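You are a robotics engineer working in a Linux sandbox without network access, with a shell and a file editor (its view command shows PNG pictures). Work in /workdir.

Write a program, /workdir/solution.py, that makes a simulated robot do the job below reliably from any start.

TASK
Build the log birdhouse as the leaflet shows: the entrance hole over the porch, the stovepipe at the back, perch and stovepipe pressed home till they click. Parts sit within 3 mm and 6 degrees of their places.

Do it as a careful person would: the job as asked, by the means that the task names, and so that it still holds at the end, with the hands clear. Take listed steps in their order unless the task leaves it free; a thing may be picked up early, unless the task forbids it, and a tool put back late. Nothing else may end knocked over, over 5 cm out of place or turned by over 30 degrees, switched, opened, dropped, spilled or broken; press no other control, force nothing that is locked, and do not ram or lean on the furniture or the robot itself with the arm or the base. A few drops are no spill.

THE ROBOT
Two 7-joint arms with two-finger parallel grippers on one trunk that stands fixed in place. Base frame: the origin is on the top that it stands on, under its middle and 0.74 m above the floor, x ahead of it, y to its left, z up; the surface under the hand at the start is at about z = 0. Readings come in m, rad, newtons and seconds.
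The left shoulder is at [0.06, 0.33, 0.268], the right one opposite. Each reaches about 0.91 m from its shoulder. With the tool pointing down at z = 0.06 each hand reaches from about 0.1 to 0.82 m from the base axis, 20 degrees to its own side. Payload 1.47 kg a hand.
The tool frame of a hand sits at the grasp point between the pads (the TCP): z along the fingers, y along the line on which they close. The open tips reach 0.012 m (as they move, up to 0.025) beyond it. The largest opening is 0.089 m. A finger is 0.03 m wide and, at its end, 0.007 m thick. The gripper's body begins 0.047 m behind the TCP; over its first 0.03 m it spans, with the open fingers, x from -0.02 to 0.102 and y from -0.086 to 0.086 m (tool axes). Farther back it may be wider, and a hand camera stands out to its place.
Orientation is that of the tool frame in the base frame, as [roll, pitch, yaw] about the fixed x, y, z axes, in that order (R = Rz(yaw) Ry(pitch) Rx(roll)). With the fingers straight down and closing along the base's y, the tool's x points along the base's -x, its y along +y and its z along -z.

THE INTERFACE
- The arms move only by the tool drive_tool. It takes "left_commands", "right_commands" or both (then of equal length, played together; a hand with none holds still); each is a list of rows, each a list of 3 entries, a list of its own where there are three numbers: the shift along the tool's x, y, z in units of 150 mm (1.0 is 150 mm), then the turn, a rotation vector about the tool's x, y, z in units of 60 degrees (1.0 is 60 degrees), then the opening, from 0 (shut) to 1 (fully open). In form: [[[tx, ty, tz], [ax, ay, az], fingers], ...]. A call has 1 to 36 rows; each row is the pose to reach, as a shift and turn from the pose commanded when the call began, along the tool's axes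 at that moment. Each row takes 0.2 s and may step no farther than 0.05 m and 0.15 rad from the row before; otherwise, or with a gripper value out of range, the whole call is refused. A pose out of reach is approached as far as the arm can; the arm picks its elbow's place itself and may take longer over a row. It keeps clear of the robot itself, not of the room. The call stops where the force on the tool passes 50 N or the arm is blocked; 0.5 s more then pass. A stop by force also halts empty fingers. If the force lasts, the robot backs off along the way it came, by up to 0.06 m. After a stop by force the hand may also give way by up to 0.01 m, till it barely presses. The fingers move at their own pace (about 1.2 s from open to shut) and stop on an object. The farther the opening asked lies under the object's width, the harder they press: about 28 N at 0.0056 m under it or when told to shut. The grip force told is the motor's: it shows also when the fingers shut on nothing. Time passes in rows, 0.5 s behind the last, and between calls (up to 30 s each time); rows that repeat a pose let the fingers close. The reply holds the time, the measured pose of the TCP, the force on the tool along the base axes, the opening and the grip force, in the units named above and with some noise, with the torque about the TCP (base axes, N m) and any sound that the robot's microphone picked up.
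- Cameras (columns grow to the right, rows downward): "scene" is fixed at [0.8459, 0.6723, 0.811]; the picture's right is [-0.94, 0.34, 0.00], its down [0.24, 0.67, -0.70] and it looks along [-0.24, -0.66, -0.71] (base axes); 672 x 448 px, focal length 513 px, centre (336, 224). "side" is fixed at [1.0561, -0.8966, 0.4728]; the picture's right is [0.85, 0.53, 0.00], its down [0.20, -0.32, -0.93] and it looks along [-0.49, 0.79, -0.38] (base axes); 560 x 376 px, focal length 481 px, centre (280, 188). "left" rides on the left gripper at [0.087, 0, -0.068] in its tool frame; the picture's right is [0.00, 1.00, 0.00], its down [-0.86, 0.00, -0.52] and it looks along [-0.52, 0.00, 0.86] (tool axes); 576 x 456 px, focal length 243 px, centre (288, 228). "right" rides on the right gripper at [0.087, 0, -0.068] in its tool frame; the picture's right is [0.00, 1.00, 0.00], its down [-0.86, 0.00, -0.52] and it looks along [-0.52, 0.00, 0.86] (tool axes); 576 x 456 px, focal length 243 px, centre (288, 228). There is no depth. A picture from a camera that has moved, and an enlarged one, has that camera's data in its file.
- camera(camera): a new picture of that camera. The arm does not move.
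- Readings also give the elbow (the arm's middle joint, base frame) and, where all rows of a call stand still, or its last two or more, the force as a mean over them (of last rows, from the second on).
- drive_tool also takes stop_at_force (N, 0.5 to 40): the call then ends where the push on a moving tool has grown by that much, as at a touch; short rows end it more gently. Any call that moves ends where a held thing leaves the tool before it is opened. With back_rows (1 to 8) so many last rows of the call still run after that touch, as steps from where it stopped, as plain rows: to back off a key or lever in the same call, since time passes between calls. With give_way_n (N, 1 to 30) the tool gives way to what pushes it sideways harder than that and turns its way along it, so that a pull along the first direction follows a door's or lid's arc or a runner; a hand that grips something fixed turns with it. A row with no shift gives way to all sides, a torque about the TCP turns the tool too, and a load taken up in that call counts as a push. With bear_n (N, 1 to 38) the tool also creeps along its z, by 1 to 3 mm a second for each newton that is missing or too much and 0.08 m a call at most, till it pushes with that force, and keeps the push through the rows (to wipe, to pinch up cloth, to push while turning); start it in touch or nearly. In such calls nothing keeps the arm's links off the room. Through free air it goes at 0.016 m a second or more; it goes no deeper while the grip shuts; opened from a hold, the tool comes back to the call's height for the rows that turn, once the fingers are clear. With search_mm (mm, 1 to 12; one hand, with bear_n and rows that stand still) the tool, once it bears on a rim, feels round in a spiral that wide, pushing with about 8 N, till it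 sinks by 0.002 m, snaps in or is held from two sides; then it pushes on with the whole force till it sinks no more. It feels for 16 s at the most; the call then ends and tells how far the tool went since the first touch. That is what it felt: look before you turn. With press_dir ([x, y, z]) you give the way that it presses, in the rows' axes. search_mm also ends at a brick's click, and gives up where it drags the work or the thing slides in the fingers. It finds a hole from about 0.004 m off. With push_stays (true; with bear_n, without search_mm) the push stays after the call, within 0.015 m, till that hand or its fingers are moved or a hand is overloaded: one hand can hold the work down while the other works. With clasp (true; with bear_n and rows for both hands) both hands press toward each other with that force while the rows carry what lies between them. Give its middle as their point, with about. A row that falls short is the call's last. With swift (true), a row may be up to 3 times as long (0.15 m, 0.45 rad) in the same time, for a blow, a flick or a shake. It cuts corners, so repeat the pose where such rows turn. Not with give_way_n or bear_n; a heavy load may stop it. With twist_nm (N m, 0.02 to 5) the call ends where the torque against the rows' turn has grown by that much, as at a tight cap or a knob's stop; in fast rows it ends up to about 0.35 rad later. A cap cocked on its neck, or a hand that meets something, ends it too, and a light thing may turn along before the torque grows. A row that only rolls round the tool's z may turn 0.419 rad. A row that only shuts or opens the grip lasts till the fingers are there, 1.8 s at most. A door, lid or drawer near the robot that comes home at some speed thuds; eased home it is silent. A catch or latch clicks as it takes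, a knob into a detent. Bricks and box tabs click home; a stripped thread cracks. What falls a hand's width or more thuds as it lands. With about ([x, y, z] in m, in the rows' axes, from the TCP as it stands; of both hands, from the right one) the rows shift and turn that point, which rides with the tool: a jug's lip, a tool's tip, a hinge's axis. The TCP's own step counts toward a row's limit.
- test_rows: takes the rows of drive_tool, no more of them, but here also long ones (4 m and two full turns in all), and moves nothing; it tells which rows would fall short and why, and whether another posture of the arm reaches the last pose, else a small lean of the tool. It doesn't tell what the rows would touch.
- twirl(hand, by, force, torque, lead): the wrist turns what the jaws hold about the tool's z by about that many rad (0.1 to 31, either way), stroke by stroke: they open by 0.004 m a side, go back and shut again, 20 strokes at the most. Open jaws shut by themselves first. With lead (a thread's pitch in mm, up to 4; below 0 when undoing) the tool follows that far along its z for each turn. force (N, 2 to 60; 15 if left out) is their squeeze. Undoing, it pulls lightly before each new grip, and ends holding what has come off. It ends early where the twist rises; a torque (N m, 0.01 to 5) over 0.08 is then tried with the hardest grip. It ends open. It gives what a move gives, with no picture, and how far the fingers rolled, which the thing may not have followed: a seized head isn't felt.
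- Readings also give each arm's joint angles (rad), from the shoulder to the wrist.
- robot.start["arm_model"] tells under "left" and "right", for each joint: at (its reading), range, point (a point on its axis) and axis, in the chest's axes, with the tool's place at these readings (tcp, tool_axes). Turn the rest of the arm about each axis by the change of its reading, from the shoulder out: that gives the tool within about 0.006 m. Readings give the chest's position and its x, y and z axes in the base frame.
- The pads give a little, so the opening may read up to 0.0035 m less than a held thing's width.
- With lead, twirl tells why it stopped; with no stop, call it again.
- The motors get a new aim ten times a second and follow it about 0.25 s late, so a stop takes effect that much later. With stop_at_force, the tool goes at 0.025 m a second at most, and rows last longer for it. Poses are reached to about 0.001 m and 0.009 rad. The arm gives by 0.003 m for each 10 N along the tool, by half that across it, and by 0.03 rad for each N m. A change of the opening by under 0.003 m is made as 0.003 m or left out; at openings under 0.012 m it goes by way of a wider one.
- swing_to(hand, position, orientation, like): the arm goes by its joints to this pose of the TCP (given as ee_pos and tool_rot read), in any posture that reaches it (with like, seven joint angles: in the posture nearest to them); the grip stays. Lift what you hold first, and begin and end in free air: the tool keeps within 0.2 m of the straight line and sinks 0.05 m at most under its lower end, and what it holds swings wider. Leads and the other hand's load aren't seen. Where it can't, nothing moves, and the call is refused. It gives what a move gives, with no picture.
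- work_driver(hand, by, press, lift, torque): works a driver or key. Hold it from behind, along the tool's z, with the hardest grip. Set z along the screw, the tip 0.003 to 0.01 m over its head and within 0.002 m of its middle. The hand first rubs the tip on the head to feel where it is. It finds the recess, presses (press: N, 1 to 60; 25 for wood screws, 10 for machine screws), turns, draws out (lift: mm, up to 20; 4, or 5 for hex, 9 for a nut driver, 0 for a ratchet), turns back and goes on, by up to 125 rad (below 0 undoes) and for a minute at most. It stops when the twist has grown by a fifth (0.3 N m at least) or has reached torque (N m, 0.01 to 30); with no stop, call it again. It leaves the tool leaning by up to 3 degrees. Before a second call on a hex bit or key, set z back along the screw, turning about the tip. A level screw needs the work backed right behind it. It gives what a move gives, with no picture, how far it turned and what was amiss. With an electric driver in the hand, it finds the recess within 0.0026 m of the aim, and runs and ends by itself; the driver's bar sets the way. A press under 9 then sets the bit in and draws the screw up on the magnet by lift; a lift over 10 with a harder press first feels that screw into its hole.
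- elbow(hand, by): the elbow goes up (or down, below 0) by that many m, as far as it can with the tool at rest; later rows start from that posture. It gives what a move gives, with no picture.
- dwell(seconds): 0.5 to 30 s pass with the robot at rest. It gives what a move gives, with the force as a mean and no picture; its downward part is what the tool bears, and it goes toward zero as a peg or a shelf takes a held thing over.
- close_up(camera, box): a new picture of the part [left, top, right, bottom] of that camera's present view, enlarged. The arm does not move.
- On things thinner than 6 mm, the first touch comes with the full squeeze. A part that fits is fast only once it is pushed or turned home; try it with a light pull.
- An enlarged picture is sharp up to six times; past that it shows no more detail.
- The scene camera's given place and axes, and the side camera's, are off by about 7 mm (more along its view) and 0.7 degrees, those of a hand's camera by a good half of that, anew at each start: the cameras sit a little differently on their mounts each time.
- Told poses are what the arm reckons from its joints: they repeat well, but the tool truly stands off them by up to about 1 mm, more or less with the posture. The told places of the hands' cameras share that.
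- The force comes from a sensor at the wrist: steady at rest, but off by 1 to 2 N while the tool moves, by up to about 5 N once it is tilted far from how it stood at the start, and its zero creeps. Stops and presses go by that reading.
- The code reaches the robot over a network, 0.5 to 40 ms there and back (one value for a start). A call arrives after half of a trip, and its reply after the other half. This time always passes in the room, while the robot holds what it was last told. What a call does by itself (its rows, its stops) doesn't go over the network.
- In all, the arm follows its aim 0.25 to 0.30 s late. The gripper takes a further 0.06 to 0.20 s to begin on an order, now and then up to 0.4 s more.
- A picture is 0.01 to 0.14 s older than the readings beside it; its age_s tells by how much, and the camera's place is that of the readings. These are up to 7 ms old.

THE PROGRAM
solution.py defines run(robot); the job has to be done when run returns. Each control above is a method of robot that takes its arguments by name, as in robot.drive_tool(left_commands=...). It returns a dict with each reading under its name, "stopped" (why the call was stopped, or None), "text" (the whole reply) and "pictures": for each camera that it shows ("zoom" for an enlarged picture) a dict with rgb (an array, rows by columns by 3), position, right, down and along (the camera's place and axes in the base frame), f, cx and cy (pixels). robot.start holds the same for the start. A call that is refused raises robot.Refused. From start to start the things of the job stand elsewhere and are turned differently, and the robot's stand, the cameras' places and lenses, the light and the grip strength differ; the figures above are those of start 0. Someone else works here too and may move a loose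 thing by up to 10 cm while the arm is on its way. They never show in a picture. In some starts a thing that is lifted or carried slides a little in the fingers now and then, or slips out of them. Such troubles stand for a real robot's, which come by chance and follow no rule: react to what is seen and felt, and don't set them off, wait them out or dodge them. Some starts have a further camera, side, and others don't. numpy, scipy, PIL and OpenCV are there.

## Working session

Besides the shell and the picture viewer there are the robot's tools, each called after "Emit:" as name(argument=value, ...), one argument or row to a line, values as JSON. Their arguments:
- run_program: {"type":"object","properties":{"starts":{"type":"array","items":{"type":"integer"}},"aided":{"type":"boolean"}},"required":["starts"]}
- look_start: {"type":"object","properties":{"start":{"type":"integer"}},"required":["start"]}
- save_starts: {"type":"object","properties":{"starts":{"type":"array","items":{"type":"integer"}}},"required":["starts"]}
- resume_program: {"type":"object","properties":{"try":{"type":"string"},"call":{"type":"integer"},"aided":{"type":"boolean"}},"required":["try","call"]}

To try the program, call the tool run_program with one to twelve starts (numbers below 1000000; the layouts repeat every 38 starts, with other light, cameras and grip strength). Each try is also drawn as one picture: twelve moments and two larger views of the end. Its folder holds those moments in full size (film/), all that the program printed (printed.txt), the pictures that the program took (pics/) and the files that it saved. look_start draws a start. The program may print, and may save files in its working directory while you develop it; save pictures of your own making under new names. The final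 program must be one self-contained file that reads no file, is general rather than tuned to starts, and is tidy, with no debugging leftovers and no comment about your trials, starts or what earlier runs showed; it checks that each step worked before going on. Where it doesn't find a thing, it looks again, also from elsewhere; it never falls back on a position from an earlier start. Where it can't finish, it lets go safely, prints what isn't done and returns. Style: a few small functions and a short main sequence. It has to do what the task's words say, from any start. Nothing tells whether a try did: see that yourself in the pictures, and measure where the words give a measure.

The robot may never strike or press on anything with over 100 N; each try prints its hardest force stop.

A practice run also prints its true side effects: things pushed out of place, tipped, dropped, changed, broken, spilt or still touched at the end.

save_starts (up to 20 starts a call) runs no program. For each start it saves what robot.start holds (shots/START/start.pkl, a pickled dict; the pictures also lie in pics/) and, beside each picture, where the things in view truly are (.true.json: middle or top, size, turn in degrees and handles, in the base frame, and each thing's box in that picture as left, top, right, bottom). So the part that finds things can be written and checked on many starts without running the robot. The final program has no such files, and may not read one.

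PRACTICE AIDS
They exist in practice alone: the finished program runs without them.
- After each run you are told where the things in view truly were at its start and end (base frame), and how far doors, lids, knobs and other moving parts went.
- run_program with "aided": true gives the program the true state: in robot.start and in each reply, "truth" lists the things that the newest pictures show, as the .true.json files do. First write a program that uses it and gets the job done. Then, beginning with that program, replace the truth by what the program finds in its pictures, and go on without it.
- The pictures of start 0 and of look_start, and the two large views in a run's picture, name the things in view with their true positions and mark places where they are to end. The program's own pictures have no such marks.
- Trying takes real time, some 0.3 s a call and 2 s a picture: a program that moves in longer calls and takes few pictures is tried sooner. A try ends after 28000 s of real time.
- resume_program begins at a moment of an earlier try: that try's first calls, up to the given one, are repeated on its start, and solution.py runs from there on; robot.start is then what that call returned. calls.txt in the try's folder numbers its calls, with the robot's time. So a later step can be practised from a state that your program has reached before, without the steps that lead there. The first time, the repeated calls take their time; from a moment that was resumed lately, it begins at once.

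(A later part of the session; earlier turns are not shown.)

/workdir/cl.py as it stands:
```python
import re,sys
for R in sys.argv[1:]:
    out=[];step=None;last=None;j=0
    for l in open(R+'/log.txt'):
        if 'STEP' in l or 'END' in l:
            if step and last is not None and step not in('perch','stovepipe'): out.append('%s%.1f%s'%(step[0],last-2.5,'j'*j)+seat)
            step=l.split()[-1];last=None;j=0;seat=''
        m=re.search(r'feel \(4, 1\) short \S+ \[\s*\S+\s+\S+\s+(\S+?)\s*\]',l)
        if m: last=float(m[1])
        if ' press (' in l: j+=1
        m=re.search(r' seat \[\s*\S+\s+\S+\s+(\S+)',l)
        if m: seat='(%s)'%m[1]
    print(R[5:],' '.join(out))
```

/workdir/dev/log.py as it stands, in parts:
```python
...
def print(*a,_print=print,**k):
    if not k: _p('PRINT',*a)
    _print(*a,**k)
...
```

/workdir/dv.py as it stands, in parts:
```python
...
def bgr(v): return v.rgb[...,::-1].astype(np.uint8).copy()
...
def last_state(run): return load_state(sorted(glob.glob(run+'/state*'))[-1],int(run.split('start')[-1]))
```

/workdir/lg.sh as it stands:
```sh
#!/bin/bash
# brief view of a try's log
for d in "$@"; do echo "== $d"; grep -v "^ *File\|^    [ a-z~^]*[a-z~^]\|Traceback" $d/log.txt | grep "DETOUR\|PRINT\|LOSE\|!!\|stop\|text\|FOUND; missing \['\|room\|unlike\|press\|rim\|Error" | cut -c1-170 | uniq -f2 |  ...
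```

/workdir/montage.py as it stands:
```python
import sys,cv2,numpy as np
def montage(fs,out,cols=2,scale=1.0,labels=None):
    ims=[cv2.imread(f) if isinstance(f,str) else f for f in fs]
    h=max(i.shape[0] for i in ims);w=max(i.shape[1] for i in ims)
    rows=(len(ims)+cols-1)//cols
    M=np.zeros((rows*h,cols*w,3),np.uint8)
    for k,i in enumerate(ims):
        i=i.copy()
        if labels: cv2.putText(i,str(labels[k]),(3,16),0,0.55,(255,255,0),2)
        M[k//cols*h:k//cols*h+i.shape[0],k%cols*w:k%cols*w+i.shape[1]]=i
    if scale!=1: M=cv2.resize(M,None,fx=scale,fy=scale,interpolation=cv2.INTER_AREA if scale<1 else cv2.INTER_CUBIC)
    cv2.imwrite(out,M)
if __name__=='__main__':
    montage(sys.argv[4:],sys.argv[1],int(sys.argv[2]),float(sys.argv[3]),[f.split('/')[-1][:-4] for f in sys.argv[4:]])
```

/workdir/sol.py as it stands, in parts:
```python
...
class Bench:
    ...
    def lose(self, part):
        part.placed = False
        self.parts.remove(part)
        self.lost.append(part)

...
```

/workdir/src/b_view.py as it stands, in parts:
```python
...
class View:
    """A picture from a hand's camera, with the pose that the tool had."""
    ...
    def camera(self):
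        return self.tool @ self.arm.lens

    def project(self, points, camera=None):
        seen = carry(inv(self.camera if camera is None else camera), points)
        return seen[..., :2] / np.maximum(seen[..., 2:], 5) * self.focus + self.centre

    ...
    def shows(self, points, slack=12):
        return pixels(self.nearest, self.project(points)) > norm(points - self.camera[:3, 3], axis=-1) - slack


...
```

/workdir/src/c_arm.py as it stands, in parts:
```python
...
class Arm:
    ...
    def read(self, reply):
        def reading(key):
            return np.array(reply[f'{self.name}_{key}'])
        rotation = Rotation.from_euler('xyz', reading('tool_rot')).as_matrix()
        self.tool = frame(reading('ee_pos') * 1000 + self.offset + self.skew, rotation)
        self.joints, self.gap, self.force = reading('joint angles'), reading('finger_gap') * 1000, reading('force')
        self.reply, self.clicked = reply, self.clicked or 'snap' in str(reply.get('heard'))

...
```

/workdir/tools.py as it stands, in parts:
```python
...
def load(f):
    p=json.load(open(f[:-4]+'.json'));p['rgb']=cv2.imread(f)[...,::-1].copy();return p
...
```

```bash
cd /workdir; sed -n 318,378p src/f_build.py; sed -n '/130  232s/,/ 370 /p' runs/043_start46/log.txt | cut -c1-200; ls runs/043_start46 runs/043_start46/film | head -80
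```

```text
    if not standing:
        bench.lose(part)
        raise Trouble(f'the {part.kind} is not in its place')
    if not arm.clicked:
        raise Trouble(f'the {part.kind} did not click')


def back_out(bench):
    """Ends a move that went wrong. A part that is still in the fingers is set down on the board."""
    move = bench.handling
    if move:
        held = gripping(move)
        if held:
            aim_at_board(bench, move, [(4, move.origin)])
            bench.travel(move.arm, shift(z=20) @ move.goal @ move.grasp, move)
            lower(move)
        move.part.pose = move.arm.aim @ inv(move.grasp)
        if not (held and clearance(move) < 2):
            bench.lose(move.part)
        let_go(bench, move)


# ---------------------------------------------------------------- the job

def candidates(bench, name):
    """The loose parts that may go in next. Gables are told apart by the hole, the roof's ends by the peg."""
    kind = name.split()[-1]
    parts = [part for part in bench.loose() if part.kind == kind]
    overturned = [part for part in parts if part.overturned]
    if name == 'entrance gable' and not overturned:
        changes = [entrance(gable, bench.side_views(gable)) for gable in parts]
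        parts = [gable for gable, change in zip(parts, changes) if change == max(changes) > 0.15]
    if kind == 'roof' and parts:
        parts[0].pose = fit('roof', parts[0].pose, bench.side_views(parts[0]))
    if not parts:
        raise Trouble(f'the {name} was not found')
    return overturned or parts


def advance(bench, name, seat):
    """Makes one move toward putting the named part in. Returns the part once it is in."""
    kind = name.split()[-1]
    if bench.lost or (kind in bench.missing() and (kind != 'log' or all(part.kind != kind for part in bench.loose()))):
        bench.find_missing()
    for _ in range(2 * (kind == 'sill')):
        for sill in [part for part in bench.loose() if part.kind == kind and overhangs(bench, part)]:
            rake(bench, sill)
    parts = candidates(bench, name)
    move = next_move(bench, parts, seat)
    if not move:
        bench.lose(parts[0])
        raise Trouble(f'the fingers cannot get at the {name}')
    fetch(bench, move)
    if move.seat is None:
        return set_down(bench, pass_on(bench, move) if move.sequel else move)
    {'roof': set_down, 'perch': plug, 'stovepipe': plug}.get(kind, thread)(bench, move)
    move.part.pose, move.part.placed = seat, True
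    return move.part


def check_seat(bench, part):
 130  232s STEP sill
 130  232s DETOUR sill left w22 cost 5.4 at [633.8  50.7   8.9] to [560. 340.   9.] tilt 0/0 G [35.   0.  26.9] open 32 real 514
 133  246s  refine sill True sup 0.91 [ 0.4 -0.7  0.1 -0.  -0.  -0. ] z 9.0 roll -0
 135  248s  refine sill True sup 0.90 [ 0.6  0.  -0.   0.  -0.  -0.2] z 9.0 roll 0
 136  250s  feel (6,) short 0.0 [0.6 0.6 0.4] F [ 0.2 -0.3  0.1]
 137  252s  feel (4, 1) short 0.0 [0.2 0.5 1.1] F [-0.5  0.2  2.6]
 140  255s  inhand None gap 22.0 sup 0.90 slip [ 0.3  0.1  2.1 -0.2 -0.5 -0.1] vs goal [  74.6 -287.5   14.6    0.3   -0.5   89.8]
 140  255s  fetched None gap 22.0 q3 -0.11
 144  260s  inhand None gap 22.0 sup 0.88 slip [-0.1 -0.  -0.1  0.   0.1 -0. ] vs goal [ -0.   -0.1 104.5   0.2   0.    0.1]
 146  262s  inhand None gap 22.0 sup 0.84 slip [ 1.3  0.   1.1  0.1 -0.7 -0. ] vs goal [ 1.1  0.3 20.8 -0.1 -0.8 -0.3]
 148  265s  feel (8,) short 0.0 [ 0.7 -0.7  0.5] F [ 0.2 -0.1  0.1]
 149  267s  feel (4, 1) short 5.0 [ 0.8 -0.6  4.9] F [-0.1 -0.2  1.1]
 151  270s FETCH sill left w22 cost 1.0 at [560. 340.   9.] to [465.7  99.1  20. ] tilt 0/0 G [ 0.   0.  26.9] open 32 real 560
 155  274s  refine sill True sup 0.90 [-2.1 -0.6 -0.  -0.  -0.   0.2] z 8.9 roll -0
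 157  276s  refine sill True sup 0.85 [-0.  -0.1 -0.   0.  -0.   0.1] z 8.9 roll 0
 158  278s  feel (6,) short 0.0 [-0.3 -0.3 -0.1] F [ 0.2 -0.1  0.3]
 159  280s  feel (4, 1) short 0.0 [ 0.2 -0.7  1. ] F [-0.4 -0.2  1.7]
 162  283s  inhand None gap 22.0 sup 0.96 slip [-0.7  0.   0.6  0.   0.  -0.1] vs goal [ 90.6 240.1   1.4  -0.2  -0.    0.3]
 162  283s  fetched None gap 22.0 q3 -0.39
 164  286s    !! heard thud
 164  286s    stop: ft hand): the held thing left the tool; the commanded pose is no
 164  286s PRINT sill: the left arm was stopped (stopped (left hand): the held thing left the tool; the commanded pose is now the measured one)
 164  286s LOSE sill [479.7 120.7 112.8]
 254  411s FOUND; missing ['sill'] []
 254  411s FETCH sill right w22 cost 8.1 at [690.8  20.7   9. ] to [465.7  99.1  20. ] tilt 5/5 G [-10.    2.3  26.8] open 32 real 721
 258  436s  refine sill True sup 0.75 [ 0.4 -0.7 -0.   0.   0.   0.2] z 9.0 roll 0
 260  437s  refine sill True sup 0.81 [ 0.4 -0.1 -0.   0.  -0.   0.1] z 8.9 roll 0
 261  440s  feel (6,) short 0.0 [ 0.4 -0.5 -0.5] F [-0.2  0.4 -0.7]
 262  442s  feel (4, 1) short 2.8 [ 0.6 -0.6  2.7] F [-0.7  0.1  0.1]
 265  445s  inhand None gap 21.6 sup 0.95 slip [ 0.2  0.  -1.5  1.3  0.2  0. ] vs goal [225.8 -76.3  -0.3   0.5   1.2  91.8]
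 265  445s  fetched None gap 21.6 q3 0.04
 269  450s   bed [ 0.2 -0.2] 93 0.93
 269  450s  inhand None gap 21.6 sup 0.80 slip [ 0.  -0.1  0.3  0.2  0.1  0. ] vs goal [  0.4  -0.1 101.2   0.3   0.3   0.2]
 271  452s   bed [ 0.4 -0.1] 108 0.92
 271  452s  inhand None gap 21.6 sup 0.77 slip [ 0.   0.   0.1 -0.2 -0.2 -0. ] vs goal [-0.1 -0.3 87.9 -0.  -0.3 -0.3]
 274  456s  feel (3.5, 1.5) short 0.0 [-0.1  0.5  0.5] F [-0.3  0.2 -0.8]
 275  459s    stop: row 5 (right hand): the held thing left the tool; the commanded 
 275  459s  feel (8,) the part slipped out of the fingers [-0.4  0.4  4.7] F [-0.3  0.1 -0.7]
 275  459s PRINT sill: the part slipped out of the fingers
 275  459s LOSE sill [465.4  99.3  31.8]
 370  596s FOUND; missing ['sill', 'sill'] []
runs/043_start46:
calls.txt
d0101_refine.jpg
d0103_refine.jpg
d0108_hand.jpg
d0113_hand.jpg
d0115_hand.jpg
d0133_refine.jpg
d0135_refine.jpg
d0140_hand.jpg
d0144_hand.jpg
d0146_hand.jpg
d0155_refine.jpg
d0157_refine.jpg
d0162_hand.jpg
d0164_lose.jpg
d0258_refine.jpg
d0260_refine.jpg
d0265_hand.jpg
d0269_hand.jpg
d0271_hand.jpg
d0275_lose.jpg
film
film.png
log.txt
pics
printed.txt
solution.py
state0095.pkl
state0130.pkl

runs/043_start46/film:
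00_0s.png
01_32s.png
02_74s.png
03_130s.png
04_205s.png
05_260s.png
06_364s.png
07_454s.png
08_640s.png
09_792s.png
10_1034s.png
11_1102s.png
```

```bash
cd /workdir; N=18 ./lg.sh runs/043_start{39,40,41,42,45,49,52} | grep -v "press\|rim\|heard snap"; python3 cl.py runs/043_start*
```

```text
== runs/043_start39
 123  208s DETOUR sill left w22 cost 5.5 at [632.5 -48.4   8.9] to [520. 130.   9.] tilt 0/0 G [35.   0.  26.9] open 32 real 481
== runs/043_start40
 102  174s DETOUR sill left w22 cost 5.1 at [632.5 -50.7   8.9] to [550. 200.   9.] tilt 0/0 G [35.   0.  26.9] open 32 real 435
 148  245s DETOUR sill left w22 cost 8.6 at [684.3 -50.8   9. ] to [560. 190.   9.] tilt 12/12 G [48.6  0.  28.7] open 32 real 529
 628  898s PRINT END real 1629 leant 0
== runs/043_start41
 141  239s    stop: row 5 (right hand): the held thing left the tool; the commanded 
 141  239s  fetched the right arm was stopped (stopped in row 5 (right hand): the held thing left the tool; the commanded pose is now the measured one) gap 0.0 q3 -0.02
 141  239s PRINT sill: the right arm was stopped (stopped in row 5 (right hand): the held thing left the tool; the commanded pose is now the measured one)
 141  239s LOSE sill [687.5  48.9  20.6]
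 167  287s    stop: REFUSED swing_to it found no way there; nothing moved
 515  785s    stop: row 3 (left hand): the held thing left the tool; the commanded p
 515  785s PRINT entrance gable: the left arm was stopped (stopped in row 3 (left hand): the held thing left the tool; the commanded pose is now the measured one)
 515  785s LOSE gable [465.9 184.2 122.9]
== runs/043_start42
  82  141s    stop: REFUSED swing_to it found no way there; nothing moved
 112  191s LOSE sill [708.3 -11.7   8.1]
 142  235s DETOUR sill left w22 cost 5.0 at [633.4 -50.1   9. ] to [550. 150.   9.] tilt 0/0 G [35.   0.  26.9] open 32 real 534
 471  673s DETOUR log right w22 cost 35.7 at [ 742.7 -491.2   10.7] to [ 560.  -350.    19.8] tilt 26/26 G [49.8  8.6 22.4] open 27 real 1199
 478  698s    room 1.00 [0.323, 0.85, -0.511, 1.66, 0.248, 0.36, 1.484]
 479  699s    room 0.99 [0.318, 0.86, -0.508, 1.651, 0.251, 0.356, 1.484]
 480  700s    room 0.99 [0.318, 0.86, -0.508, 1.651, 0.25, 0.356, 1.484]
 481  702s    room 1.01 [0.325, 0.84, -0.518, 1.653, 0.244, 0.377, 1.484]
 483  703s    room 1.08 [0.351, 0.763, -0.557, 1.658, 0.222, 0.45, 1.482]
 496  720s PRINT log: the log is not where it was
== runs/043_start45
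  81  144s    stop: row 2 (left hand): the held thing left the tool; the commanded p
  81  144s PRINT perch: the left arm was stopped (stopped in row 2 (left hand): the held thing left the tool; the commanded pose is now the measured one)
  81  144s LOSE perch [635.5 144.2 114.3]
 102  172s    stop: REFUSED swing_to it found no way there; nothing moved
 146  241s DETOUR sill left w22 cost 5.7 at [632.5   0.2   8.9] to [650.   0.   9.] tilt 0/0 G [35.  -0.  26.9] open 32 real 529
 589  850s DETOUR stovepipe left w16 cost 11.3 at [620.8 127.   15.4] to [560.  140.   15.4] tilt 8/8 G [ 6.8 -0.  21. ] open 26 real 1626
 645  964s PRINT END real 1863 leant 0
== runs/043_start49
== runs/043_start52
 144  245s    stop: REFUSED swing_to it found no way there; nothing moved
 149  253s PRINT sill: the sill sits oddly in the fingers
 155  268s DETOUR sill left w22 cost 4.8 at [470.2  90.3  10.2] to [590. 350.   9.] tilt 0/0 G [35.   0.  26.9] open 32 real 567
 333  518s LOSE log [ 337.1 -280.8   10.8]
 333  518s PRINT log: the log is not where it was
 645  944s PRINT END real 1727 leant 0
043_start39 s0.0(-0.3) s0.0(-0.2) l-0.6(0.1) l-0.5(0.1) l4.4jjj(0.) l-1.0(-0.4) l-0.2(-0.1) l-0.5(0.1) l-0.5(0.1) l4.1j(0.1) l-0.5(0.2) l4.8j(0.) l4.8jjjjj(1.2) l3.9j(-0.3) g6.2jjjjjjjj(0.) g3.9j(-0.5) r0.2(-0.7)
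043_start40 s0.3(0.2) s0.0(0.) l-0.7(-0.1) l-0.5(-0.1) l-0.3(-0.2) l-0.9(-0.2) l4.4j(-0.3) l-1.0(-0.2) l-0.1(-0.2) l-0.3(-0.2) l-0.3(0.1) l-0.4(0.4) l-0.4(-0.5) l4.8j(0.3) g0.2(0.6) g0.3(0.3) r0.3(-0.7)
043_start41 s-3.6(-0.1) s-0.2(0.1) l-0.3(-0.) l-1.1(-0.2) l0.1(-0.2) l-0.7(-0.2) l-0.4(0.7) l-0.3(-0.1) l0.8(0.2) l-0.3(0.1) l0.0(0.2) l0.2(-0.) l-0.1(0.4) l5.5j(-0.2) g1.3j(0.6) g0.8(-0.1) r0.6(-0.)
043_start42 s-0.1(0.3) s-0.2(-0.2) l-0.2(-0.2) l4.9j(0.1) l0.0(0.) l4.3j(-0.3) l-0.4(-0.4) l-0.5(0.) l0.4(0.1) l0.1(0.3) l-0.2(-0.2) l0.2(0.2) l0.6(0.3) l0.3(-0.3) g4.5j(0.5) g0.3(-0.2) r0.4(-0.6)
043_start45 s0.3(0.) s-0.2(-0.2) l-0.3(0.) l-0.5(-0.5) l-0.6(0.1) l-1.0(-0.4) l-0.2(-0.4) l-0.4(0.2) l-1.0(-0.) l-0.9(0.1) l-0.2(0.4) l-2.1(0.1) l0.0(0.2) l-0.4(0.3) g0.0(-0.7) g1.6j(0.1) r0.7(-0.9)
043_start46 s0.2
043_start49 s-0.1(-1.1) s-2.8(-0.1) l-0.8(-0.7) l0.0(-0.2) l-0.6(-0.4) l-0.1(-0.4) l-0.5(-0.3) l-0.4(-0.1) l-0.7(0.1) l-0.6(0.3) l4.0jj(0.4) l-0.5(-0.2) l5.0j(-0.3) l-0.3(0.1) g0.3(0.2) g4.9jjjjjjjjjjjjjjjjjjjj(-0.) r0.5(-0.9)
043_start52 s-0.2(0.) s-0.4(-0.1) l-0.4(-0.4) l-0.4(-0.5) l-0.5(0.1) l-0.2(-0.5) l-0.3(0.1) l4.5j(0.4) l-0.3(0.3) l-0.4(-0.2) l4.5j(-0.7) l4.0j(-0.3) l-0.1(0.2) l-1.2(-0.4) g0.4(0.3) g0.2(-0.) r0.3(-0.6)
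```

View /workdir/runs/043_start46/film.png

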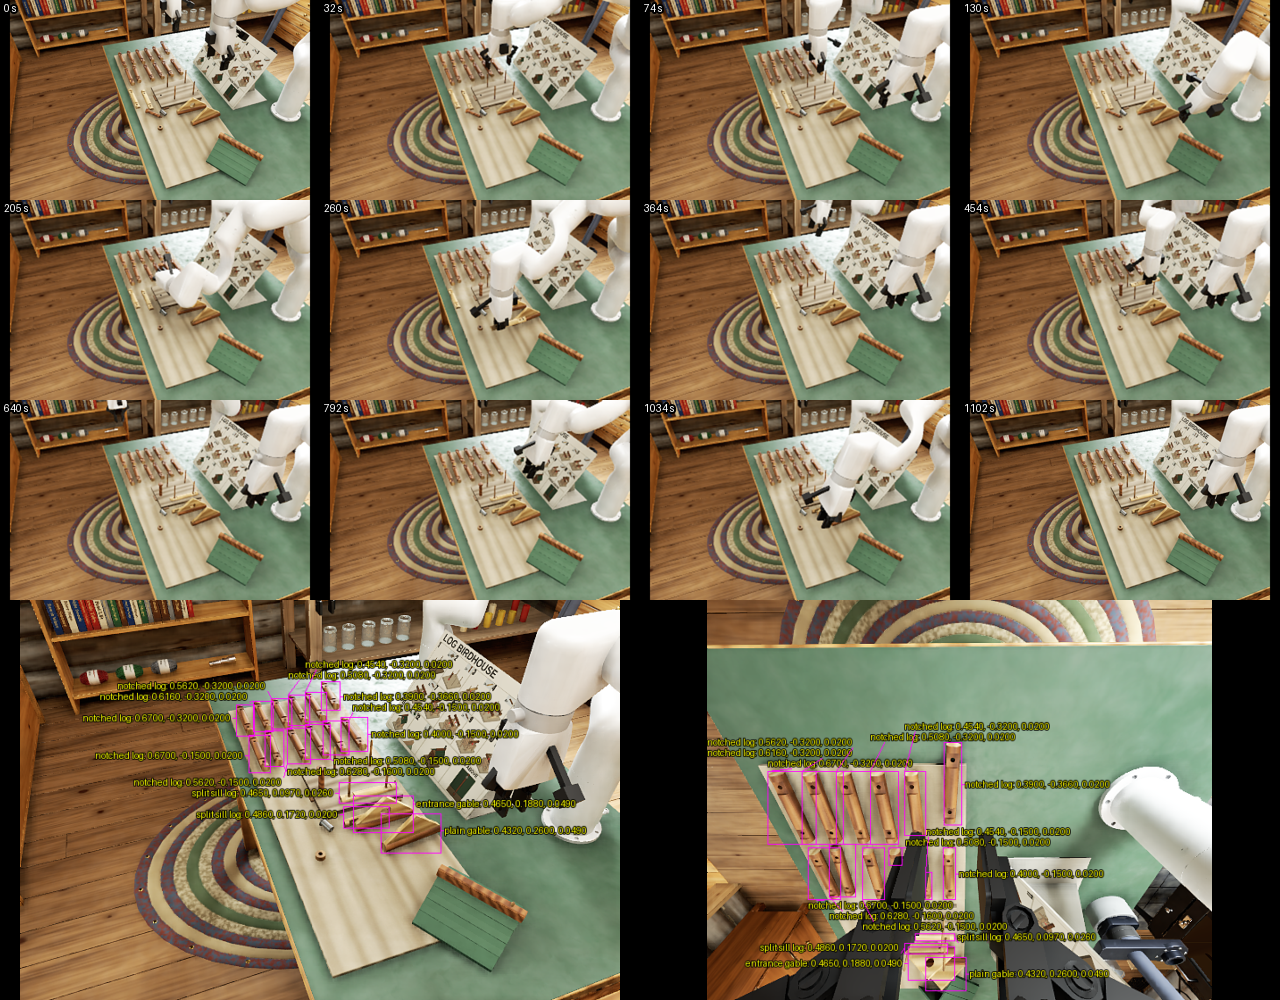

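```bash
cd /workdir; cat runs/043_start46/printed.txt | cut -c1-300 | head -40; ls runs/043_start46/pics | head -150 | tr '\n' ' '
```

```text
sill: the left arm was stopped (stopped (left hand): the held thing left the tool; the commanded pose is now the measured one)
sill: the part slipped out of the fingers
sill: the sill was not found
sill: the sill was not found
sill: the sill was not found
sill: the sill was not found
sill: the sill was not found
Stopped: the sill could not be put in. Not put in: sill, sill, log, log, log, log, log, log, log, log, log, log, log, log, entrance gable, plain gable, roof, stovepipe.
END real 1352 leant 0
000_left.json 000_left.png 000_right.json 000_right.png 000_scene.json 000_scene.png 000_side.json 000_side.png 010_left.json 010_left.png 014_left.json 014_left.png 015_zoom.json 015_zoom.png 018_left.json 018_left.png 019_zoom.json 019_zoom.png 023_left.json 023_left.png 024_zoom.json 024_zoom.png 027_left.json 027_left.png 028_zoom.json 028_zoom.png 032_left.json 032_left.png 035_left.json 035_left.png 039_left.json 039_left.png 042_left.json 042_left.png 050_right.json 050_right.png 051_zoom.json 051_zoom.png 055_right.json 055_right.png 056_zoom.json 056_zoom.png 059_right.json 059_right.png 060_zoom.json 060_zoom.png 064_right.json 064_right.png 065_zoom.json 065_zoom.png 069_right.json 069_right.png 072_right.json 072_right.png 076_right.json 076_right.png 079_right.json 079_right.png 086_left.json 086_left.png 089_left.json 089_left.png 092_left.json 092_left.png 096_left.json 096_left.png 102_right.json 102_right.png 105_right.json 105_right.png 108_right.json 108_right.png 112_right.json 112_right.png 119_left.json 119_left.png 121_left.json 121_left.png 127_left.json 127_left.png 133_left.json 133_left.png 135_left.json 135_left.png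 156_left.json 156_left.png 158_left.json 158_left.png 163_left.json 163_left.png 168_left.json 168_left.png 170_left.json 170_left.png 180_left.json 180_left.png 182_left.json 182_left.png 187_left.json 187_left.png 195_left.json 195_left.png 198_left.json 198_left.png 202_left.json 202_left.png 205_left.json 205_left.png 208_left.json 208_left.png 211_left.json 211_left.png 217_right.json 217_right.png 220_right.json 220_right.png 223_right.json 223_right.png 226_right.json 226_right.png 232_left.json 232_left.png 235_left.json 235_left.png 238_left.json 238_left.png 241_left.json 241_left.png 247_right.json 247_right.png 250_right.json 250_right.png 253_right.json 253_right.png 256_right.json 256_right.png 262_left.json 262_left.png 265_left.json 265_left.png 268_left.json 268_left.png 271_left.json 271_left.png 276_right.json 276_right.png 279_right.json 279_right.png 283_right.json 283_right.png 
```

```bash
cd /workdir; cat > t_h.py <<'EOF'
from dv import *
run='runs/043_start46'
b=last_state(run)
fs=sorted((f for f in glob.glob(run+'/pics/*t.json') if not f.split('/')[-1].startswith('000')),key=lambda f:int(f.split('/')[-1].split('_')[0]))
ims=[]
P=np.array([[486,172,20.]])
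for f in fs:
    n=int(f.split('/')[-1].split('_')[0])
    if n<195 or n>300: continue
    d=json.load(open(f));d['rgb']=cv2.imread(f[:-5]+'.png')[...,::-1]
    a=b.arms[f.endswith('right.json')];a.gap=20;v=View(d,a)
    if v.shows(P,30)[0] and norm(v.camera[:3,3]-P[0])<400:
        c=v.project(P)[0];k=3
        im=cv2.warpAffine(bgr(v),np.array([[k,0,220-k*c[0]],[0,k,220-k*c[1]]]),(440,440),flags=cv2.INTER_CUBIC)
        cv2.putText(im,'%d %s'%(n,v.camera[:3,3].round()),(5,15),0,.5,(0,255,255));ims.append(im)
print(len(ims))
ims=ims[:12]
while len(ims)%4: ims.append(ims[0]*0)
cv2.imwrite('v/a.png',np.vstack([np.hstack(ims[i:i+4]) for i in range(0,len(ims),4)]))
EOF
python3 t_h.py
```

```text
10
```

View /workdir/v/a.png

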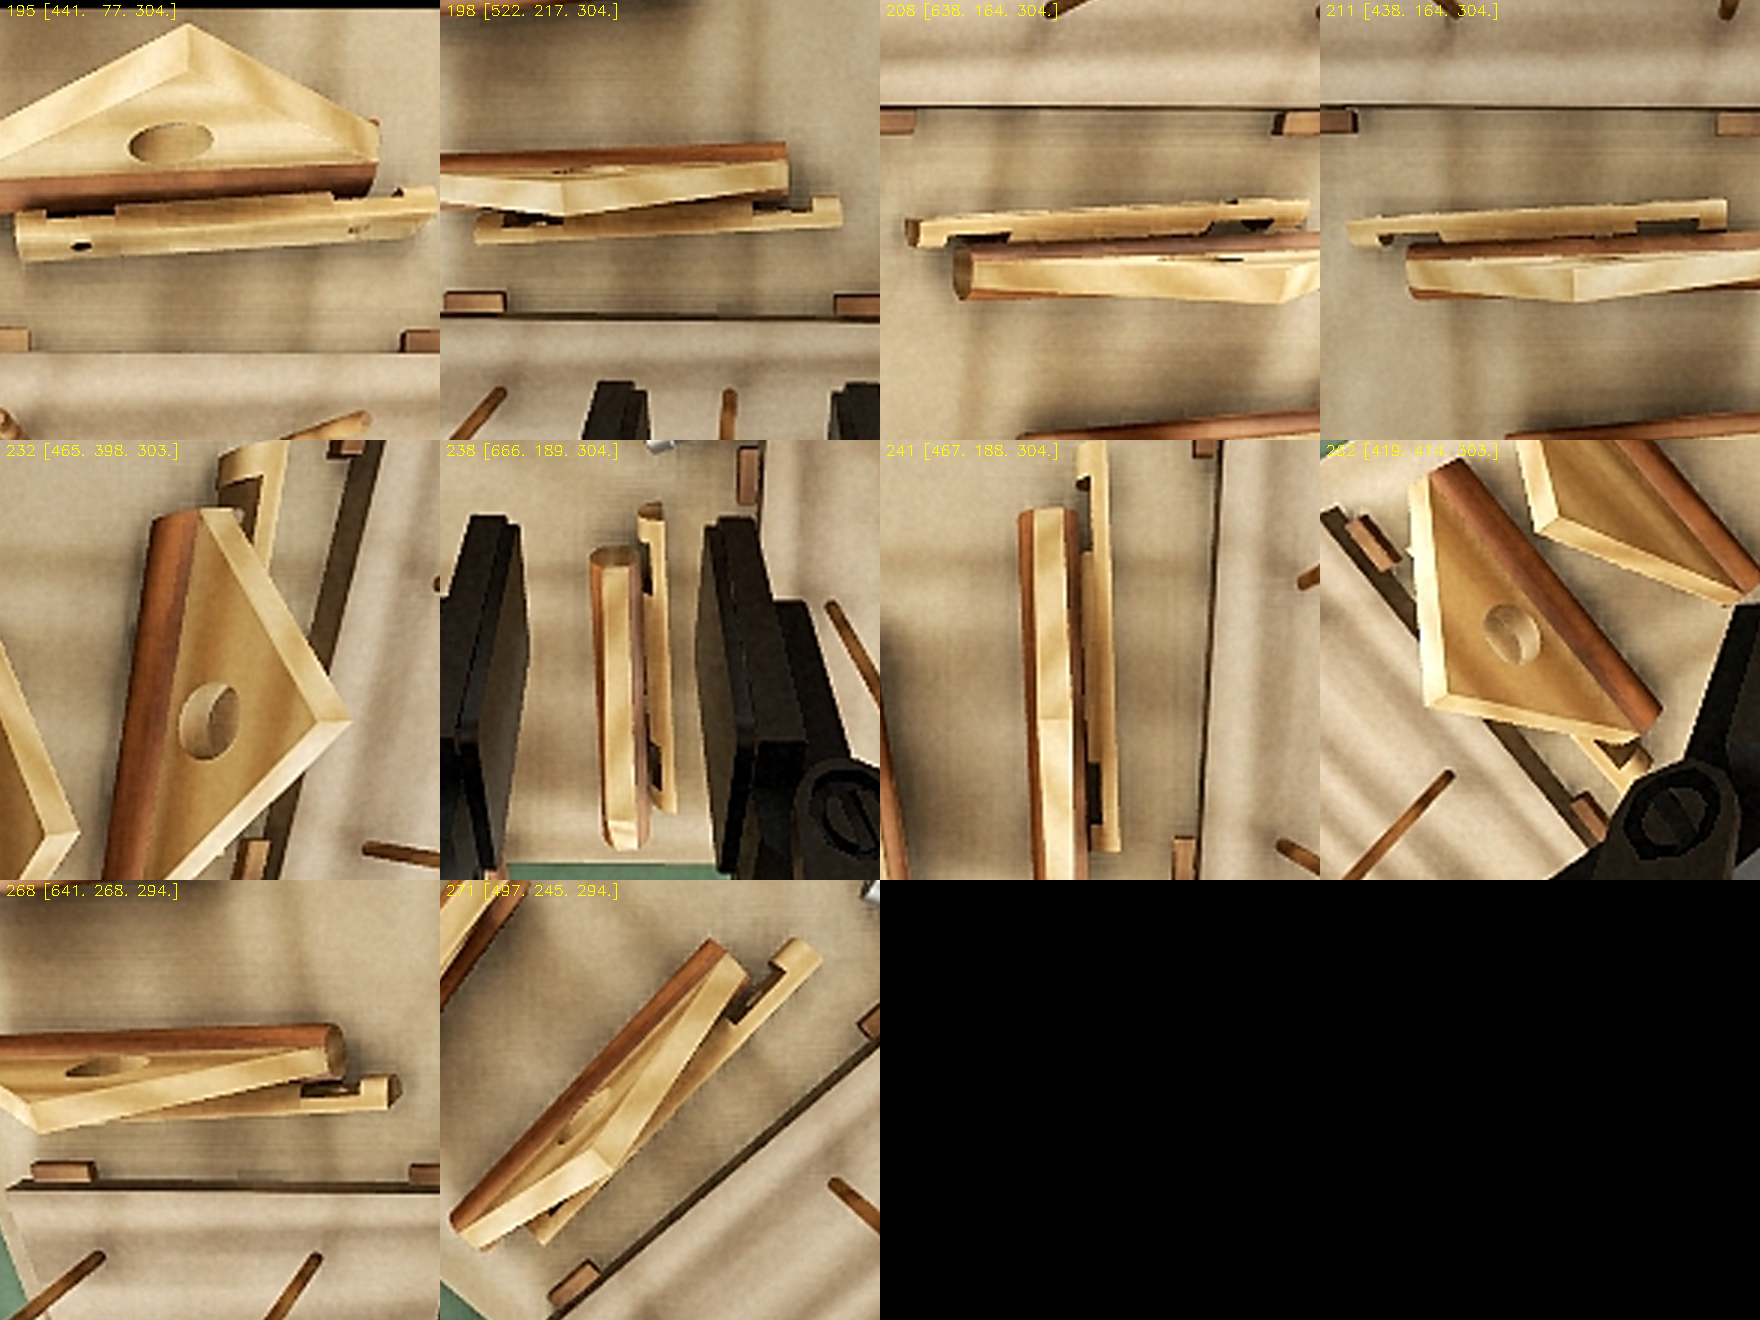

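```bash
cd /workdir; cat > t_d.py <<'EOF'
import glob,re
n=0;runs=0
for f in sorted(glob.glob('runs/*/log.txt')):
    L=open(f).read().split('\n');last=None;lift=None
    k=sum(('FETCH' in l or 'DETOUR' in l) for l in L);n+=k;runs+=k>5
    for i,l in enumerate(L):
        if 'FETCH' in l or 'DETOUR' in l: last=l;lift=None
        if ' fetched' in l: lift=int(l.split()[1][:-1])
        if ('left the tool' in l and 'stop:' in l) or 'not in the fingers' in l and 'PRINT' in l:
            t=int(l.split()[1][:-1]);lose=next((x for x in L[i:i+6] if 'LOSE' in x),'')
            print(f[5:-8],'dt',None if lift is None else t-lift,re.sub(r'\s+',' ',last[11:95] if last else ''),'|',re.sub(r'\s+',' ',lose[16:]))
print(n,runs)
EOF
python3 t_d.py; sed -n '/ 133 /,/ 150 /p' runs/043_start41/log.txt | cut -c1-180;  sed -n '/ 133 /,/ 160 /p' runs/043_start52/log.txt | cut -c1-180
```

```text
018_start2 dt 10 FETCH sill left cost 3.4 at [685.9 -50.5 9. ] to [464.8 -2.3 20. ] tilt 5/5 G [- | sill [463.6 -2.8 112.6]
018_start2 dt None FETCH sill left cost 0.9 at [560.4 191.2 8.9] to [464.8 -2.3 20. ] tilt 0/0 G [  | sill [560.7 190.6 24.6]
022_start3 dt 3 FETCH roof left cost 0.4 at [435.5 462.5 7.5] to [465.1 51.1 96.8] tilt 5/0 G [  | roof [485. 398.4 107.4]
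022_start4 dt 2 FETCH perch left cost 1.6 at [560.3 139.7 16.9] to [564.6 -50.8 20. ] tilt 22/65 G | perch [561.4 141.3 136.2]
022_start4 dt 3 FETCH log right cost 1.6 at [ 614.7 -419.4 19.6] to [465. -2.1 85.9] tilt 0/0 G | log [ 585.4 -205.8 121.8]
022_start4 dt 5 DETOUR log right cost 25.1 at [ 741.1 -489.7 10.6] to [ 560. -420. 19.8] tilt  | log [ 559.3 -420.1 52.1]
034_start16 dt 0 FETCH perch left w14 cost 0.9 at [598.8 351.4 16.8] to [566. 49. 20.1] tilt 32/ | perch [598.8 352.9 28.9]
034_start18 dt 3 FETCH sill right w22 cost 1.3 at [ 692.8 -115. 9. ] to [466.4 -1.4 20. ] tilt  | sill [674.4 -95.9 113. ]
035_start1 dt 1 FETCH gable left w10 cost 0.4 at [406.6 116.3 17.8] to [513.7 -50.7 96.8] tilt 0/0 | gable [406.8 116.2 121.5]
039_start0 dt None DETOUR sill right w22 cost 11.9 at [712.7 0.4 8.7] to [650. -50. 9.] tilt 25/2 | sill [712.4 0.2 8.6]
039_start0 dt 0 DETOUR sill right w22 cost 11.9 at [712.7 0.4 8.7] to [650. -50. 9.] tilt 25/2 | sill [712.4 0.2 8.6]
043_start41 dt None FETCH sill right w22 cost 7.1 at [686.2 48.9 9. ] to [465.9 1.6 20. ] tilt 25/ | sill [687.5 48.9 20.6]
043_start41 dt 2 FETCH gable left w10 cost 0.3 at [466. 184.6 19.6] to [514.1 49.5 97.3] tilt 0/0 | gable [465.9 184.2 122.9]
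043_start42 dt 5 FETCH gable left w10 cost 0.3 at [636.6 303.7 19.8] to [513.2 -49.8 97.3] tilt 0/0 | gable [571.3 42.6 121.5]
043_start45 dt 2 FETCH perch left w14 cost 9.9 at [634.8 143.7 15.7] to [564.4 -0.2 24. ] tilt 43/ | perch [635.5 144.2 114.3]
043_start46 dt 3 FETCH sill left w22 cost 1.0 at [560. 340. 9.] to [465.7 99.1 20. ] tilt 0/0 G [ | sill [479.7 120.7 112.8]
043_start46 dt 14 FETCH sill right w22 cost 8.1 at [690.8 20.7 9. ] to [465.7 99.1 20. ] tilt 5/5 | sill [465.4 99.3 31.8]
791 39
```

```bash
cd /workdir; grep -n -A14 "FETCH sill right w22 cost 7.1" runs/043_start41/log.txt | cut -c1-180; grep -B12 -A14 "sits oddly" runs/043_start52/log.txt | cut -c1-180; grep -h -A9 "FETCH sill\|DETOUR sill" runs/04[23]*/log.txt | grep "FETCH\|DETOUR\|(4, 1)\|fetched" | cut -c12-150 | awk '{printf "%s%s", $0, (/fetched/?"\n":" ")}' | sed 's/  */ /g; s/cost [0-9.]* //; s/open.*real [0-9]*//; s/to \[[^]]*\]//; s/q3.*//' | cut -c1-170
```

```text
37: 131  217s FETCH sill right w22 cost 7.1 at [686.2  48.9   9. ] to [465.9   1.6  20. ] tilt 25/25 G [11.2  0.  28.3] open 32 real 494
38- 135  230s  refine sill True sup 0.87 [ 0.9 -0.9  0.   0.  -0.  -0.2] z 9.0 roll -0
39- 137  232s  refine sill True sup 0.86 [ 0.1  0.3 -0.1 -0.  -0.  -0.1] z 8.9 roll -0
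40- 138  234s  feel (6,) short 0.0 [-0.6  0.   0. ] F [-0.1  0.4 -0.3]
41- 139  236s  feel (4, 1) short 4.2 [-0.8 -0.9  4. ] F [-0.2  0.6  0.7]
42- 141  239s    stop: row 5 (right hand): the held thing left the tool; the commanded 
43- 141  239s  fetched the right arm was stopped (stopped in row 5 (right hand): the held thing left the tool; the commanded pose is now the measured one) gap 0.0 q3 -0.02
44- 141  239s PRINT sill: the right arm was stopped (stopped in row 5 (right hand): the held thing left the tool; the commanded pose is now the measured one)
45- 141  239s LOSE sill [687.5  48.9  20.6]
46- 151  254s FOUND; missing [] [('si', 687, 50, 9, 0)]
47- 151  254s FETCH sill right w22 cost 8.2 at [687.2  50.    9. ] to [465.9   1.6  20. ] tilt 25/25 G [-53.8  -0.   28.3] open 32 real 541
48- 158  277s  refine sill True sup 0.85 [-1.9 -0.1 -0.   0.   0.   0.5] z 9.0 roll 0
49- 160  278s  refine sill True sup 0.87 [ 0.2 -0.1  0.  -0.   0.  -0.1] z 9.0 roll 0
50- 161  281s  feel (6,) short 0.0 [ 0.   1.2 -0.1] F [ 0.1  0.4 -0.2]
51- 162  283s  feel (4, 1) short 3.8 [ 0.5 -0.6  3.7] F [-0.3  0.   0.3]
 123  208s  feel (8,) short 0.0 [-0.1 -0.1 -0.3] F [-0.2  0.  -0.2]
 124  211s  feel (4, 1) short 2.3 [0.1 0.1 2.3] F [0.1 0.  0.3]
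 127  214s  seat [-0.1  0.2  0.  -0.   0.   0.4] sup 0.98
 127  214s STEP sill
 127  214s FETCH sill left w22 cost 9.9 at [684.9 -48.9   9. ] to [464.3 -97.9  20. ] tilt 25/25 G [53.8  0.  28.3] open 32 real 489
 135  234s  refine sill True sup 0.89 [ 0.  -0.2 -0.   0.  -0.  -0.1] z 9.0 roll -0
 137  235s  refine sill True sup 0.67 [ 0.3 -0.6 -0.   0.   0.   0.1] z 9.0 roll -0
 138  238s  feel (6,) short 0.0 [ 0.3 -0.7  0. ] F [0.4 0.3 0.2]
 139  239s  feel (4, 1) short 3.5 [0.1 1.4 3.2] F [-0.4  0.1  0.6]
 142  242s  inhand None gap 21.1 sup 0.59 slip [-0.9  0.  11.5 -0.3 12.3 -0. ] vs goal [-220.5  -49.2   12.     9.3    9.8  -89.5]
 142  242s  fetched None gap 21.1 q3 -0.12
 144  245s    stop: REFUSED swing_to it found no way there; nothing moved
 149  253s  inhand the sill sits oddly in the fingers gap 21.1 sup 0.39 slip [ 0. -0. -0. -0. -0.  0.] vs goal [ -0.3   0.3 134.6  -0.1   4.1   0.1]
 149  253s PRINT sill: the sill sits oddly in the fingers
 152  263s  feel (8,) short 0.0 [ 0.2  0.2 -0.2] F [0.5 0.2 0.7]
 153  266s  feel (4, 1) short 3.7 [0.2 0.3 3.7] F [ 0.2 -0.1  0.6]
 155  268s DETOUR sill left w22 cost 4.8 at [470.2  90.3  10.2] to [590. 350.   9.] tilt 0/0 G [35.   0.  26.9] open 32 real 567
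 159  279s  refine sill True sup 0.71 [ 1.2  0.2 -1.2  0.1 -0.   0. ] z 9.0 roll -0
 161  281s  refine sill True sup 0.78 [ 0.3  0.2 -0.  -0.  -0.  -0.1] z 9.0 roll -0
 162  283s  feel (6,) short 0.0 [ 0.5  0.5 -0.6] F [-0.2  0.1  0.2]
 163  285s  feel (4, 1) short 1.8 [ 0.9 -0.3  1.5] F [-0.6  0.3  0.6]
 166  288s  inhand None gap 22.0 sup 0.84 slip [-1.1  0.2  0.3  0.6 -0.1 -0.2] vs goal [-120.2 -258.9   11.6    0.5   -0.6   -0.7]
 166  288s  fetched None gap 22.0 q3 0.01
 170  294s  inhand None gap 22.0 sup 0.81 slip [-0.1  0.2  0.  -0.4  0.1 -0.1] vs goal [  0.1   0.4 117.6  -0.5   0.1  -0.1]
 172  296s  inhand None gap 22.0 sup 0.79 slip [ 0.  -0.1 -0.   0.4 -0.   0. ] vs goal [-0.8  0.2 18.9  0.4 -0.  -0.1]
 174  298s  feel (8,) short 0.0 [-0.1 -0.2  0.3] F [-0.1  0.6  0.1]
 175  301s  feel (4, 1) short 0.0 [-0.1 -0.3  1.2] F [-0.2  0.   1.8]
 177  303s FETCH sill left w22 cost 0.7 at [590. 350.   9.] to [464.3 -97.9  20. ] tilt 0/0 G [ 0.   0.  26.9] open 32 real 609
DETOUR sill left w22 at [633.8 -50.7 8.9]  tilt 0/0 G [35. 0. 26.9]  feel (4, 1) short 0.0 [0.5 0.3 1.1] F [0.1 0.2 1.4] fetched None gap 22.0 
FETCH sill left w22 at [590. 250. 9.]  tilt 0/0 G [ 0. 0. 26.9]  feel (4, 1) short 0.0 [0.2 0.1 1.6] F [-0.3 0. 2. ] fetched None gap 22.0 
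DETOUR sill left w22 at [685.6 -50.8 9. ]  tilt 12/12 G [48.6 0. 28.7]  feel (4, 1) short 0.0 [0.5 0.6 2. ] F [-1.2 0.4 2.9] fetched None gap 21.1 
FETCH sill left w22 at [540. 220. 9.]  tilt 0/0 G [ 0. 0. 26.9]  feel (4, 1) short 0.0 [ 1.1 -0.2 1.5] F [0. 1.1 2.6] fetched None gap 22.0 
FETCH sill right w22 at [684.2 -50.3 9. ]  tilt 0/0 G [ 0. 0. 26.9]  feel (4, 1) short 0.0 [ 0.2 -0.2 1.3] F [-0.6 -0.5 1.8] fetched None gap 22.0 
DETOUR sill right w22 at [632.3 -50.1 8.9]  tilt 0/0 G [-35. 0. 26.9]  feel (4, 1) short 0.0 [0.7 0.3 1.4] F [0.9 0.4 1.8] fetched None gap 22.0 
FETCH sill right w22 at [650. -50. 9.]  tilt 0/0 G [ 0. 0. 26.9]  feel (4, 1) short 0.0 [-0.4 0.7 1.3] F [-1.3 -0.7 3.3] fetched None gap 22.0 
FETCH sill right w22 at [622.1 -70.4 9. ]  tilt 0/0 G [-10. -0. 26.9]  feel (4, 1) short 0.0 [ 0.3 -0. 1.4] F [-0.9 -0.5 1.8] fetched None gap 22.0 
FETCH sill right w22 at [683.9 -50.4 9. ]  tilt 12/12 G [ 6.4 -0. 27.4]  feel (4, 1) short 3.2 [0.6 0.6 3.1] F [ 0. -0.2 0.5] fetched None gap 22.0 
FETCH sill right w22 at [684.5 -48.7 9. ]  tilt 0/0 G [ 0. 0. 26.9]  feel (4, 1) short 0.0 [-0.3 -0.1 -0.1] F [0. 0.1 0.5] fetched None gap 22.0 
FETCH sill right w22 at [632.6 -48.6 8.9]  tilt 0/0 G [-20. 0. 25.6]  feel (4, 1) short 0.0 [ 0.9 -0.4 1.6] F [-0.6 -0.2 2.5] fetched None gap 22.0 
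FETCH sill right w22 at [633.2 -28.1 8.9]  tilt 0/0 G [ 0. 0. 26.9]  feel (4, 1) short 0.0 [0.2 0.1 1.1] F [0.2 0.4 0.6] fetched None gap 22.0 
FETCH sill left w22 at [684.9 1. 9. ]  tilt 0/0 G [10. -0. 26.9]  feel (4, 1) short 0.0 [0.1 0.1 1.2] F [-0.5 0.1 1.6] fetched None gap 22.0 
FETCH sill right w22 at [698.2 1.1 9. ]  tilt 12/12 G [-3.6 0. 27.4]  feel (4, 1) short 3.3 [ 0.5 -0.7 3.1] F [-0.1 0. 0.6] fetched None gap 22.0 
FETCH sill right w22 at [632.7 -48.5 9. ]  tilt 0/0 G [-20. 0. 25.6]  feel (4, 1) short 2.3 [0.4 0.3 2.3] F [-0.4 0.4 0.5] fetched None gap 22.0 
FETCH sill left w22 at [701.9 31.9 9. ]  tilt 0/0 G [10. -0. 26.9]  feel (4, 1) short 0.0 [ 0.2 -0.1 0.8] F [-0.3 0.4 1.9] fetched None gap 21.9 
DETOUR sill left w22 at [632.5 -48.4 8.9]  tilt 0/0 G [35. 0. 26.9]  feel (4, 1) short 0.0 [ 0.2 -0.1 1.1] F [-0.6 0.3 2.5] fetched None gap 21.9 
FETCH sill left w22 at [520. 130. 9.]  tilt 0/0 G [ 0. 0. 26.9]  feel (4, 1) short 0.0 [ 0.6 -0.4 0.8] F [ 0.5 -0.1 0. ] fetched None gap 21.9 
DETOUR sill left w22 at [632.5 -50.7 8.9]  tilt 0/0 G [35. 0. 26.9]  feel (4, 1) short 0.0 [ 0.2 -0.5 0.8] F [-0.2 0.1 0.7] fetched None gap 22.0 
FETCH sill left w22 at [550. 200. 9.]  tilt 0/0 G [ 0. 0. 26.9]  feel (4, 1) short 1.3 [-0.8 0.2 0.9] F [-0.2 0. 0.6] fetched None gap 22.0 
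DETOUR sill left w22 at [684.3 -50.8 9. ]  tilt 12/12 G [48.6 0. 28.7]  feel (4, 1) short 0.0 [0.5 0.3 1. ] F [0.4 0.2 2.1] fetched None gap 20.8 
FETCH sill left w22 at [560. 190. 9.]  tilt 0/0 G [-10. 0. 26.9]  feel (4, 1) short 0.0 [ 0.3 -0.7 1. ] F [-0.6 0.2 2.5] fetched None gap 22.0 
FETCH sill right w22 at [634.2 49. 8.9]  tilt 0/0 G [-20. 0. 25.6]  feel (4, 1) short 0.0 [ 0.6 -0.5 2.8] F [-1.6 -0.6 3.5] fetched None gap 22.0 
FETCH sill right w22 at [686.2 48.9 9. ]  tilt 25/25 G [11.2 0. 28.3]  feel (4, 1) short 4.2 [-0.8 -0.9 4. ] F [-0.2 0.6 0.7] fetched the right arm was stopped (stopped i
FETCH sill right w22 at [687.2 50. 9. ]  tilt 25/25 G [-53.8 -0. 28.3]  feel (4, 1) short 3.8 [ 0.5 -0.6 3.7] F [-0.3 0. 0.3] fetched None gap 20.9 
FETCH sill left w22 at [679.3 -13. 8.6]  tilt 4/5 G [10. 2.3 26.8]  feel (4, 1) short 4.1 [0. 0. 4.1] F [-0.9 -0.1 0.8] fetched None gap 18.4 
DETOUR sill left w22 at [633.4 -50.1 9. ]  tilt 0/0 G [35. 0. 26.9]  feel (4, 1) short 0.0 [-0.1 -0.8 1.6] F [-0.8 0.4 2.2] fetched None gap 22.1 
FETCH sill left w22 at [550. 150. 9.]  tilt 0/0 G [ 0. 0. 26.9]  feel (4, 1) short 0.0 [ 0.1 -0.3 1.5] F [-0.6 0. 2.5] fetched None gap 22.1 
FETCH sill left w22 at [674.1 101.2 8.9]  tilt 0/0 G [-0. -0. 26.9]  feel (4, 1) short 0.0 [ 0.4 -0.2 1.1] F [-0.8 0. 2.8] fetched None gap 22.0 
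DETOUR sill left w22 at [632.5 0.2 8.9]  tilt 0/0 G [35. -0. 26.9]  feel (4, 1) short 1.2 [0.5 0.4 1. ] F [-0.1 0.1 0.6] fetched None gap 22.0 
FETCH sill left w22 at [650. 0. 9.]  tilt 0/0 G [-0. -0. 26.9]  feel (4, 1) short 0.0 [ 0.1 -0.2 1. ] F [ 0.2 -0.1 1.6] fetched None gap 22.0 
DETOUR sill left w22 at [633.8 50.7 8.9]  tilt 0/0 G [35. 0. 26.9]  feel (4, 1) short 0.0 [0.2 0.5 1.1] F [-0.5 0.2 2.6] fetched None gap 22.0 
FETCH sill left w22 at [560. 340. 9.]  tilt 0/0 G [ 0. 0. 26.9]  feel (4, 1) short 0.0 [ 0.2 -0.7 1. ] F [-0.4 -0.2 1.7] fetched None gap 22.0 
FETCH sill right w22 at [690.8 20.7 9. ]  tilt 5/5 G [-10. 2.3 26.8]  feel (4, 1) short 2.8 [ 0.6 -0.6 2.7] F [-0.7 0.1 0.1] fetched None gap 21.6 
FETCH sill right w22 at [697. -93.8 8.8]  tilt 0/0 G [ 0. 0. 26.9]  feel (4, 1) short 0.0 [0.3 0.2 1.4] F [-1.4 -0.7 2.8] fetched None gap 21.8 
FETCH sill right w22 at [632.7 -51.6 8.9]  tilt 0/0 G [20. -0. 25.6]  feel (4, 1) short 3.1 [-0. 0.8 3. ] F [-0.3 -0.1 1. ] fetched None gap 21.8 
FETCH sill right w22 at [622.9 -69. 9. ]  tilt 0/0 G [-10. -0. 26.9]  feel (4, 1) short 0.0 [-0. -0.1 1.2] F [-0.5 -0.1 1.7] fetched None gap 22.0 
FETCH sill left w22 at [684.9 -48.9 9. ]  tilt 25/25 G [53.8 0. 28.3]  feel (4, 1) short 3.5 [0.1 1.4 3.2] F [-0.4 0.1 0.6] fetched None gap 21.1 
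DETOUR sill left w22 at [470.2 90.3 10.2]  tilt 0/0 G [35. 0. 26.9]  feel (4, 1) short 1.8 [ 0.9 -0.3 1.5] F [-0.6 0.3 0.6] fetched None gap 22.0 
FETCH sill left w22 at [590. 350. 9.]  tilt 0/0 G [ 0. 0. 26.9]  feel (4, 1) short 0.0 [1. 0.1 1. ] F [0.5 0.2 1.2] fetched None gap 22.0 
```

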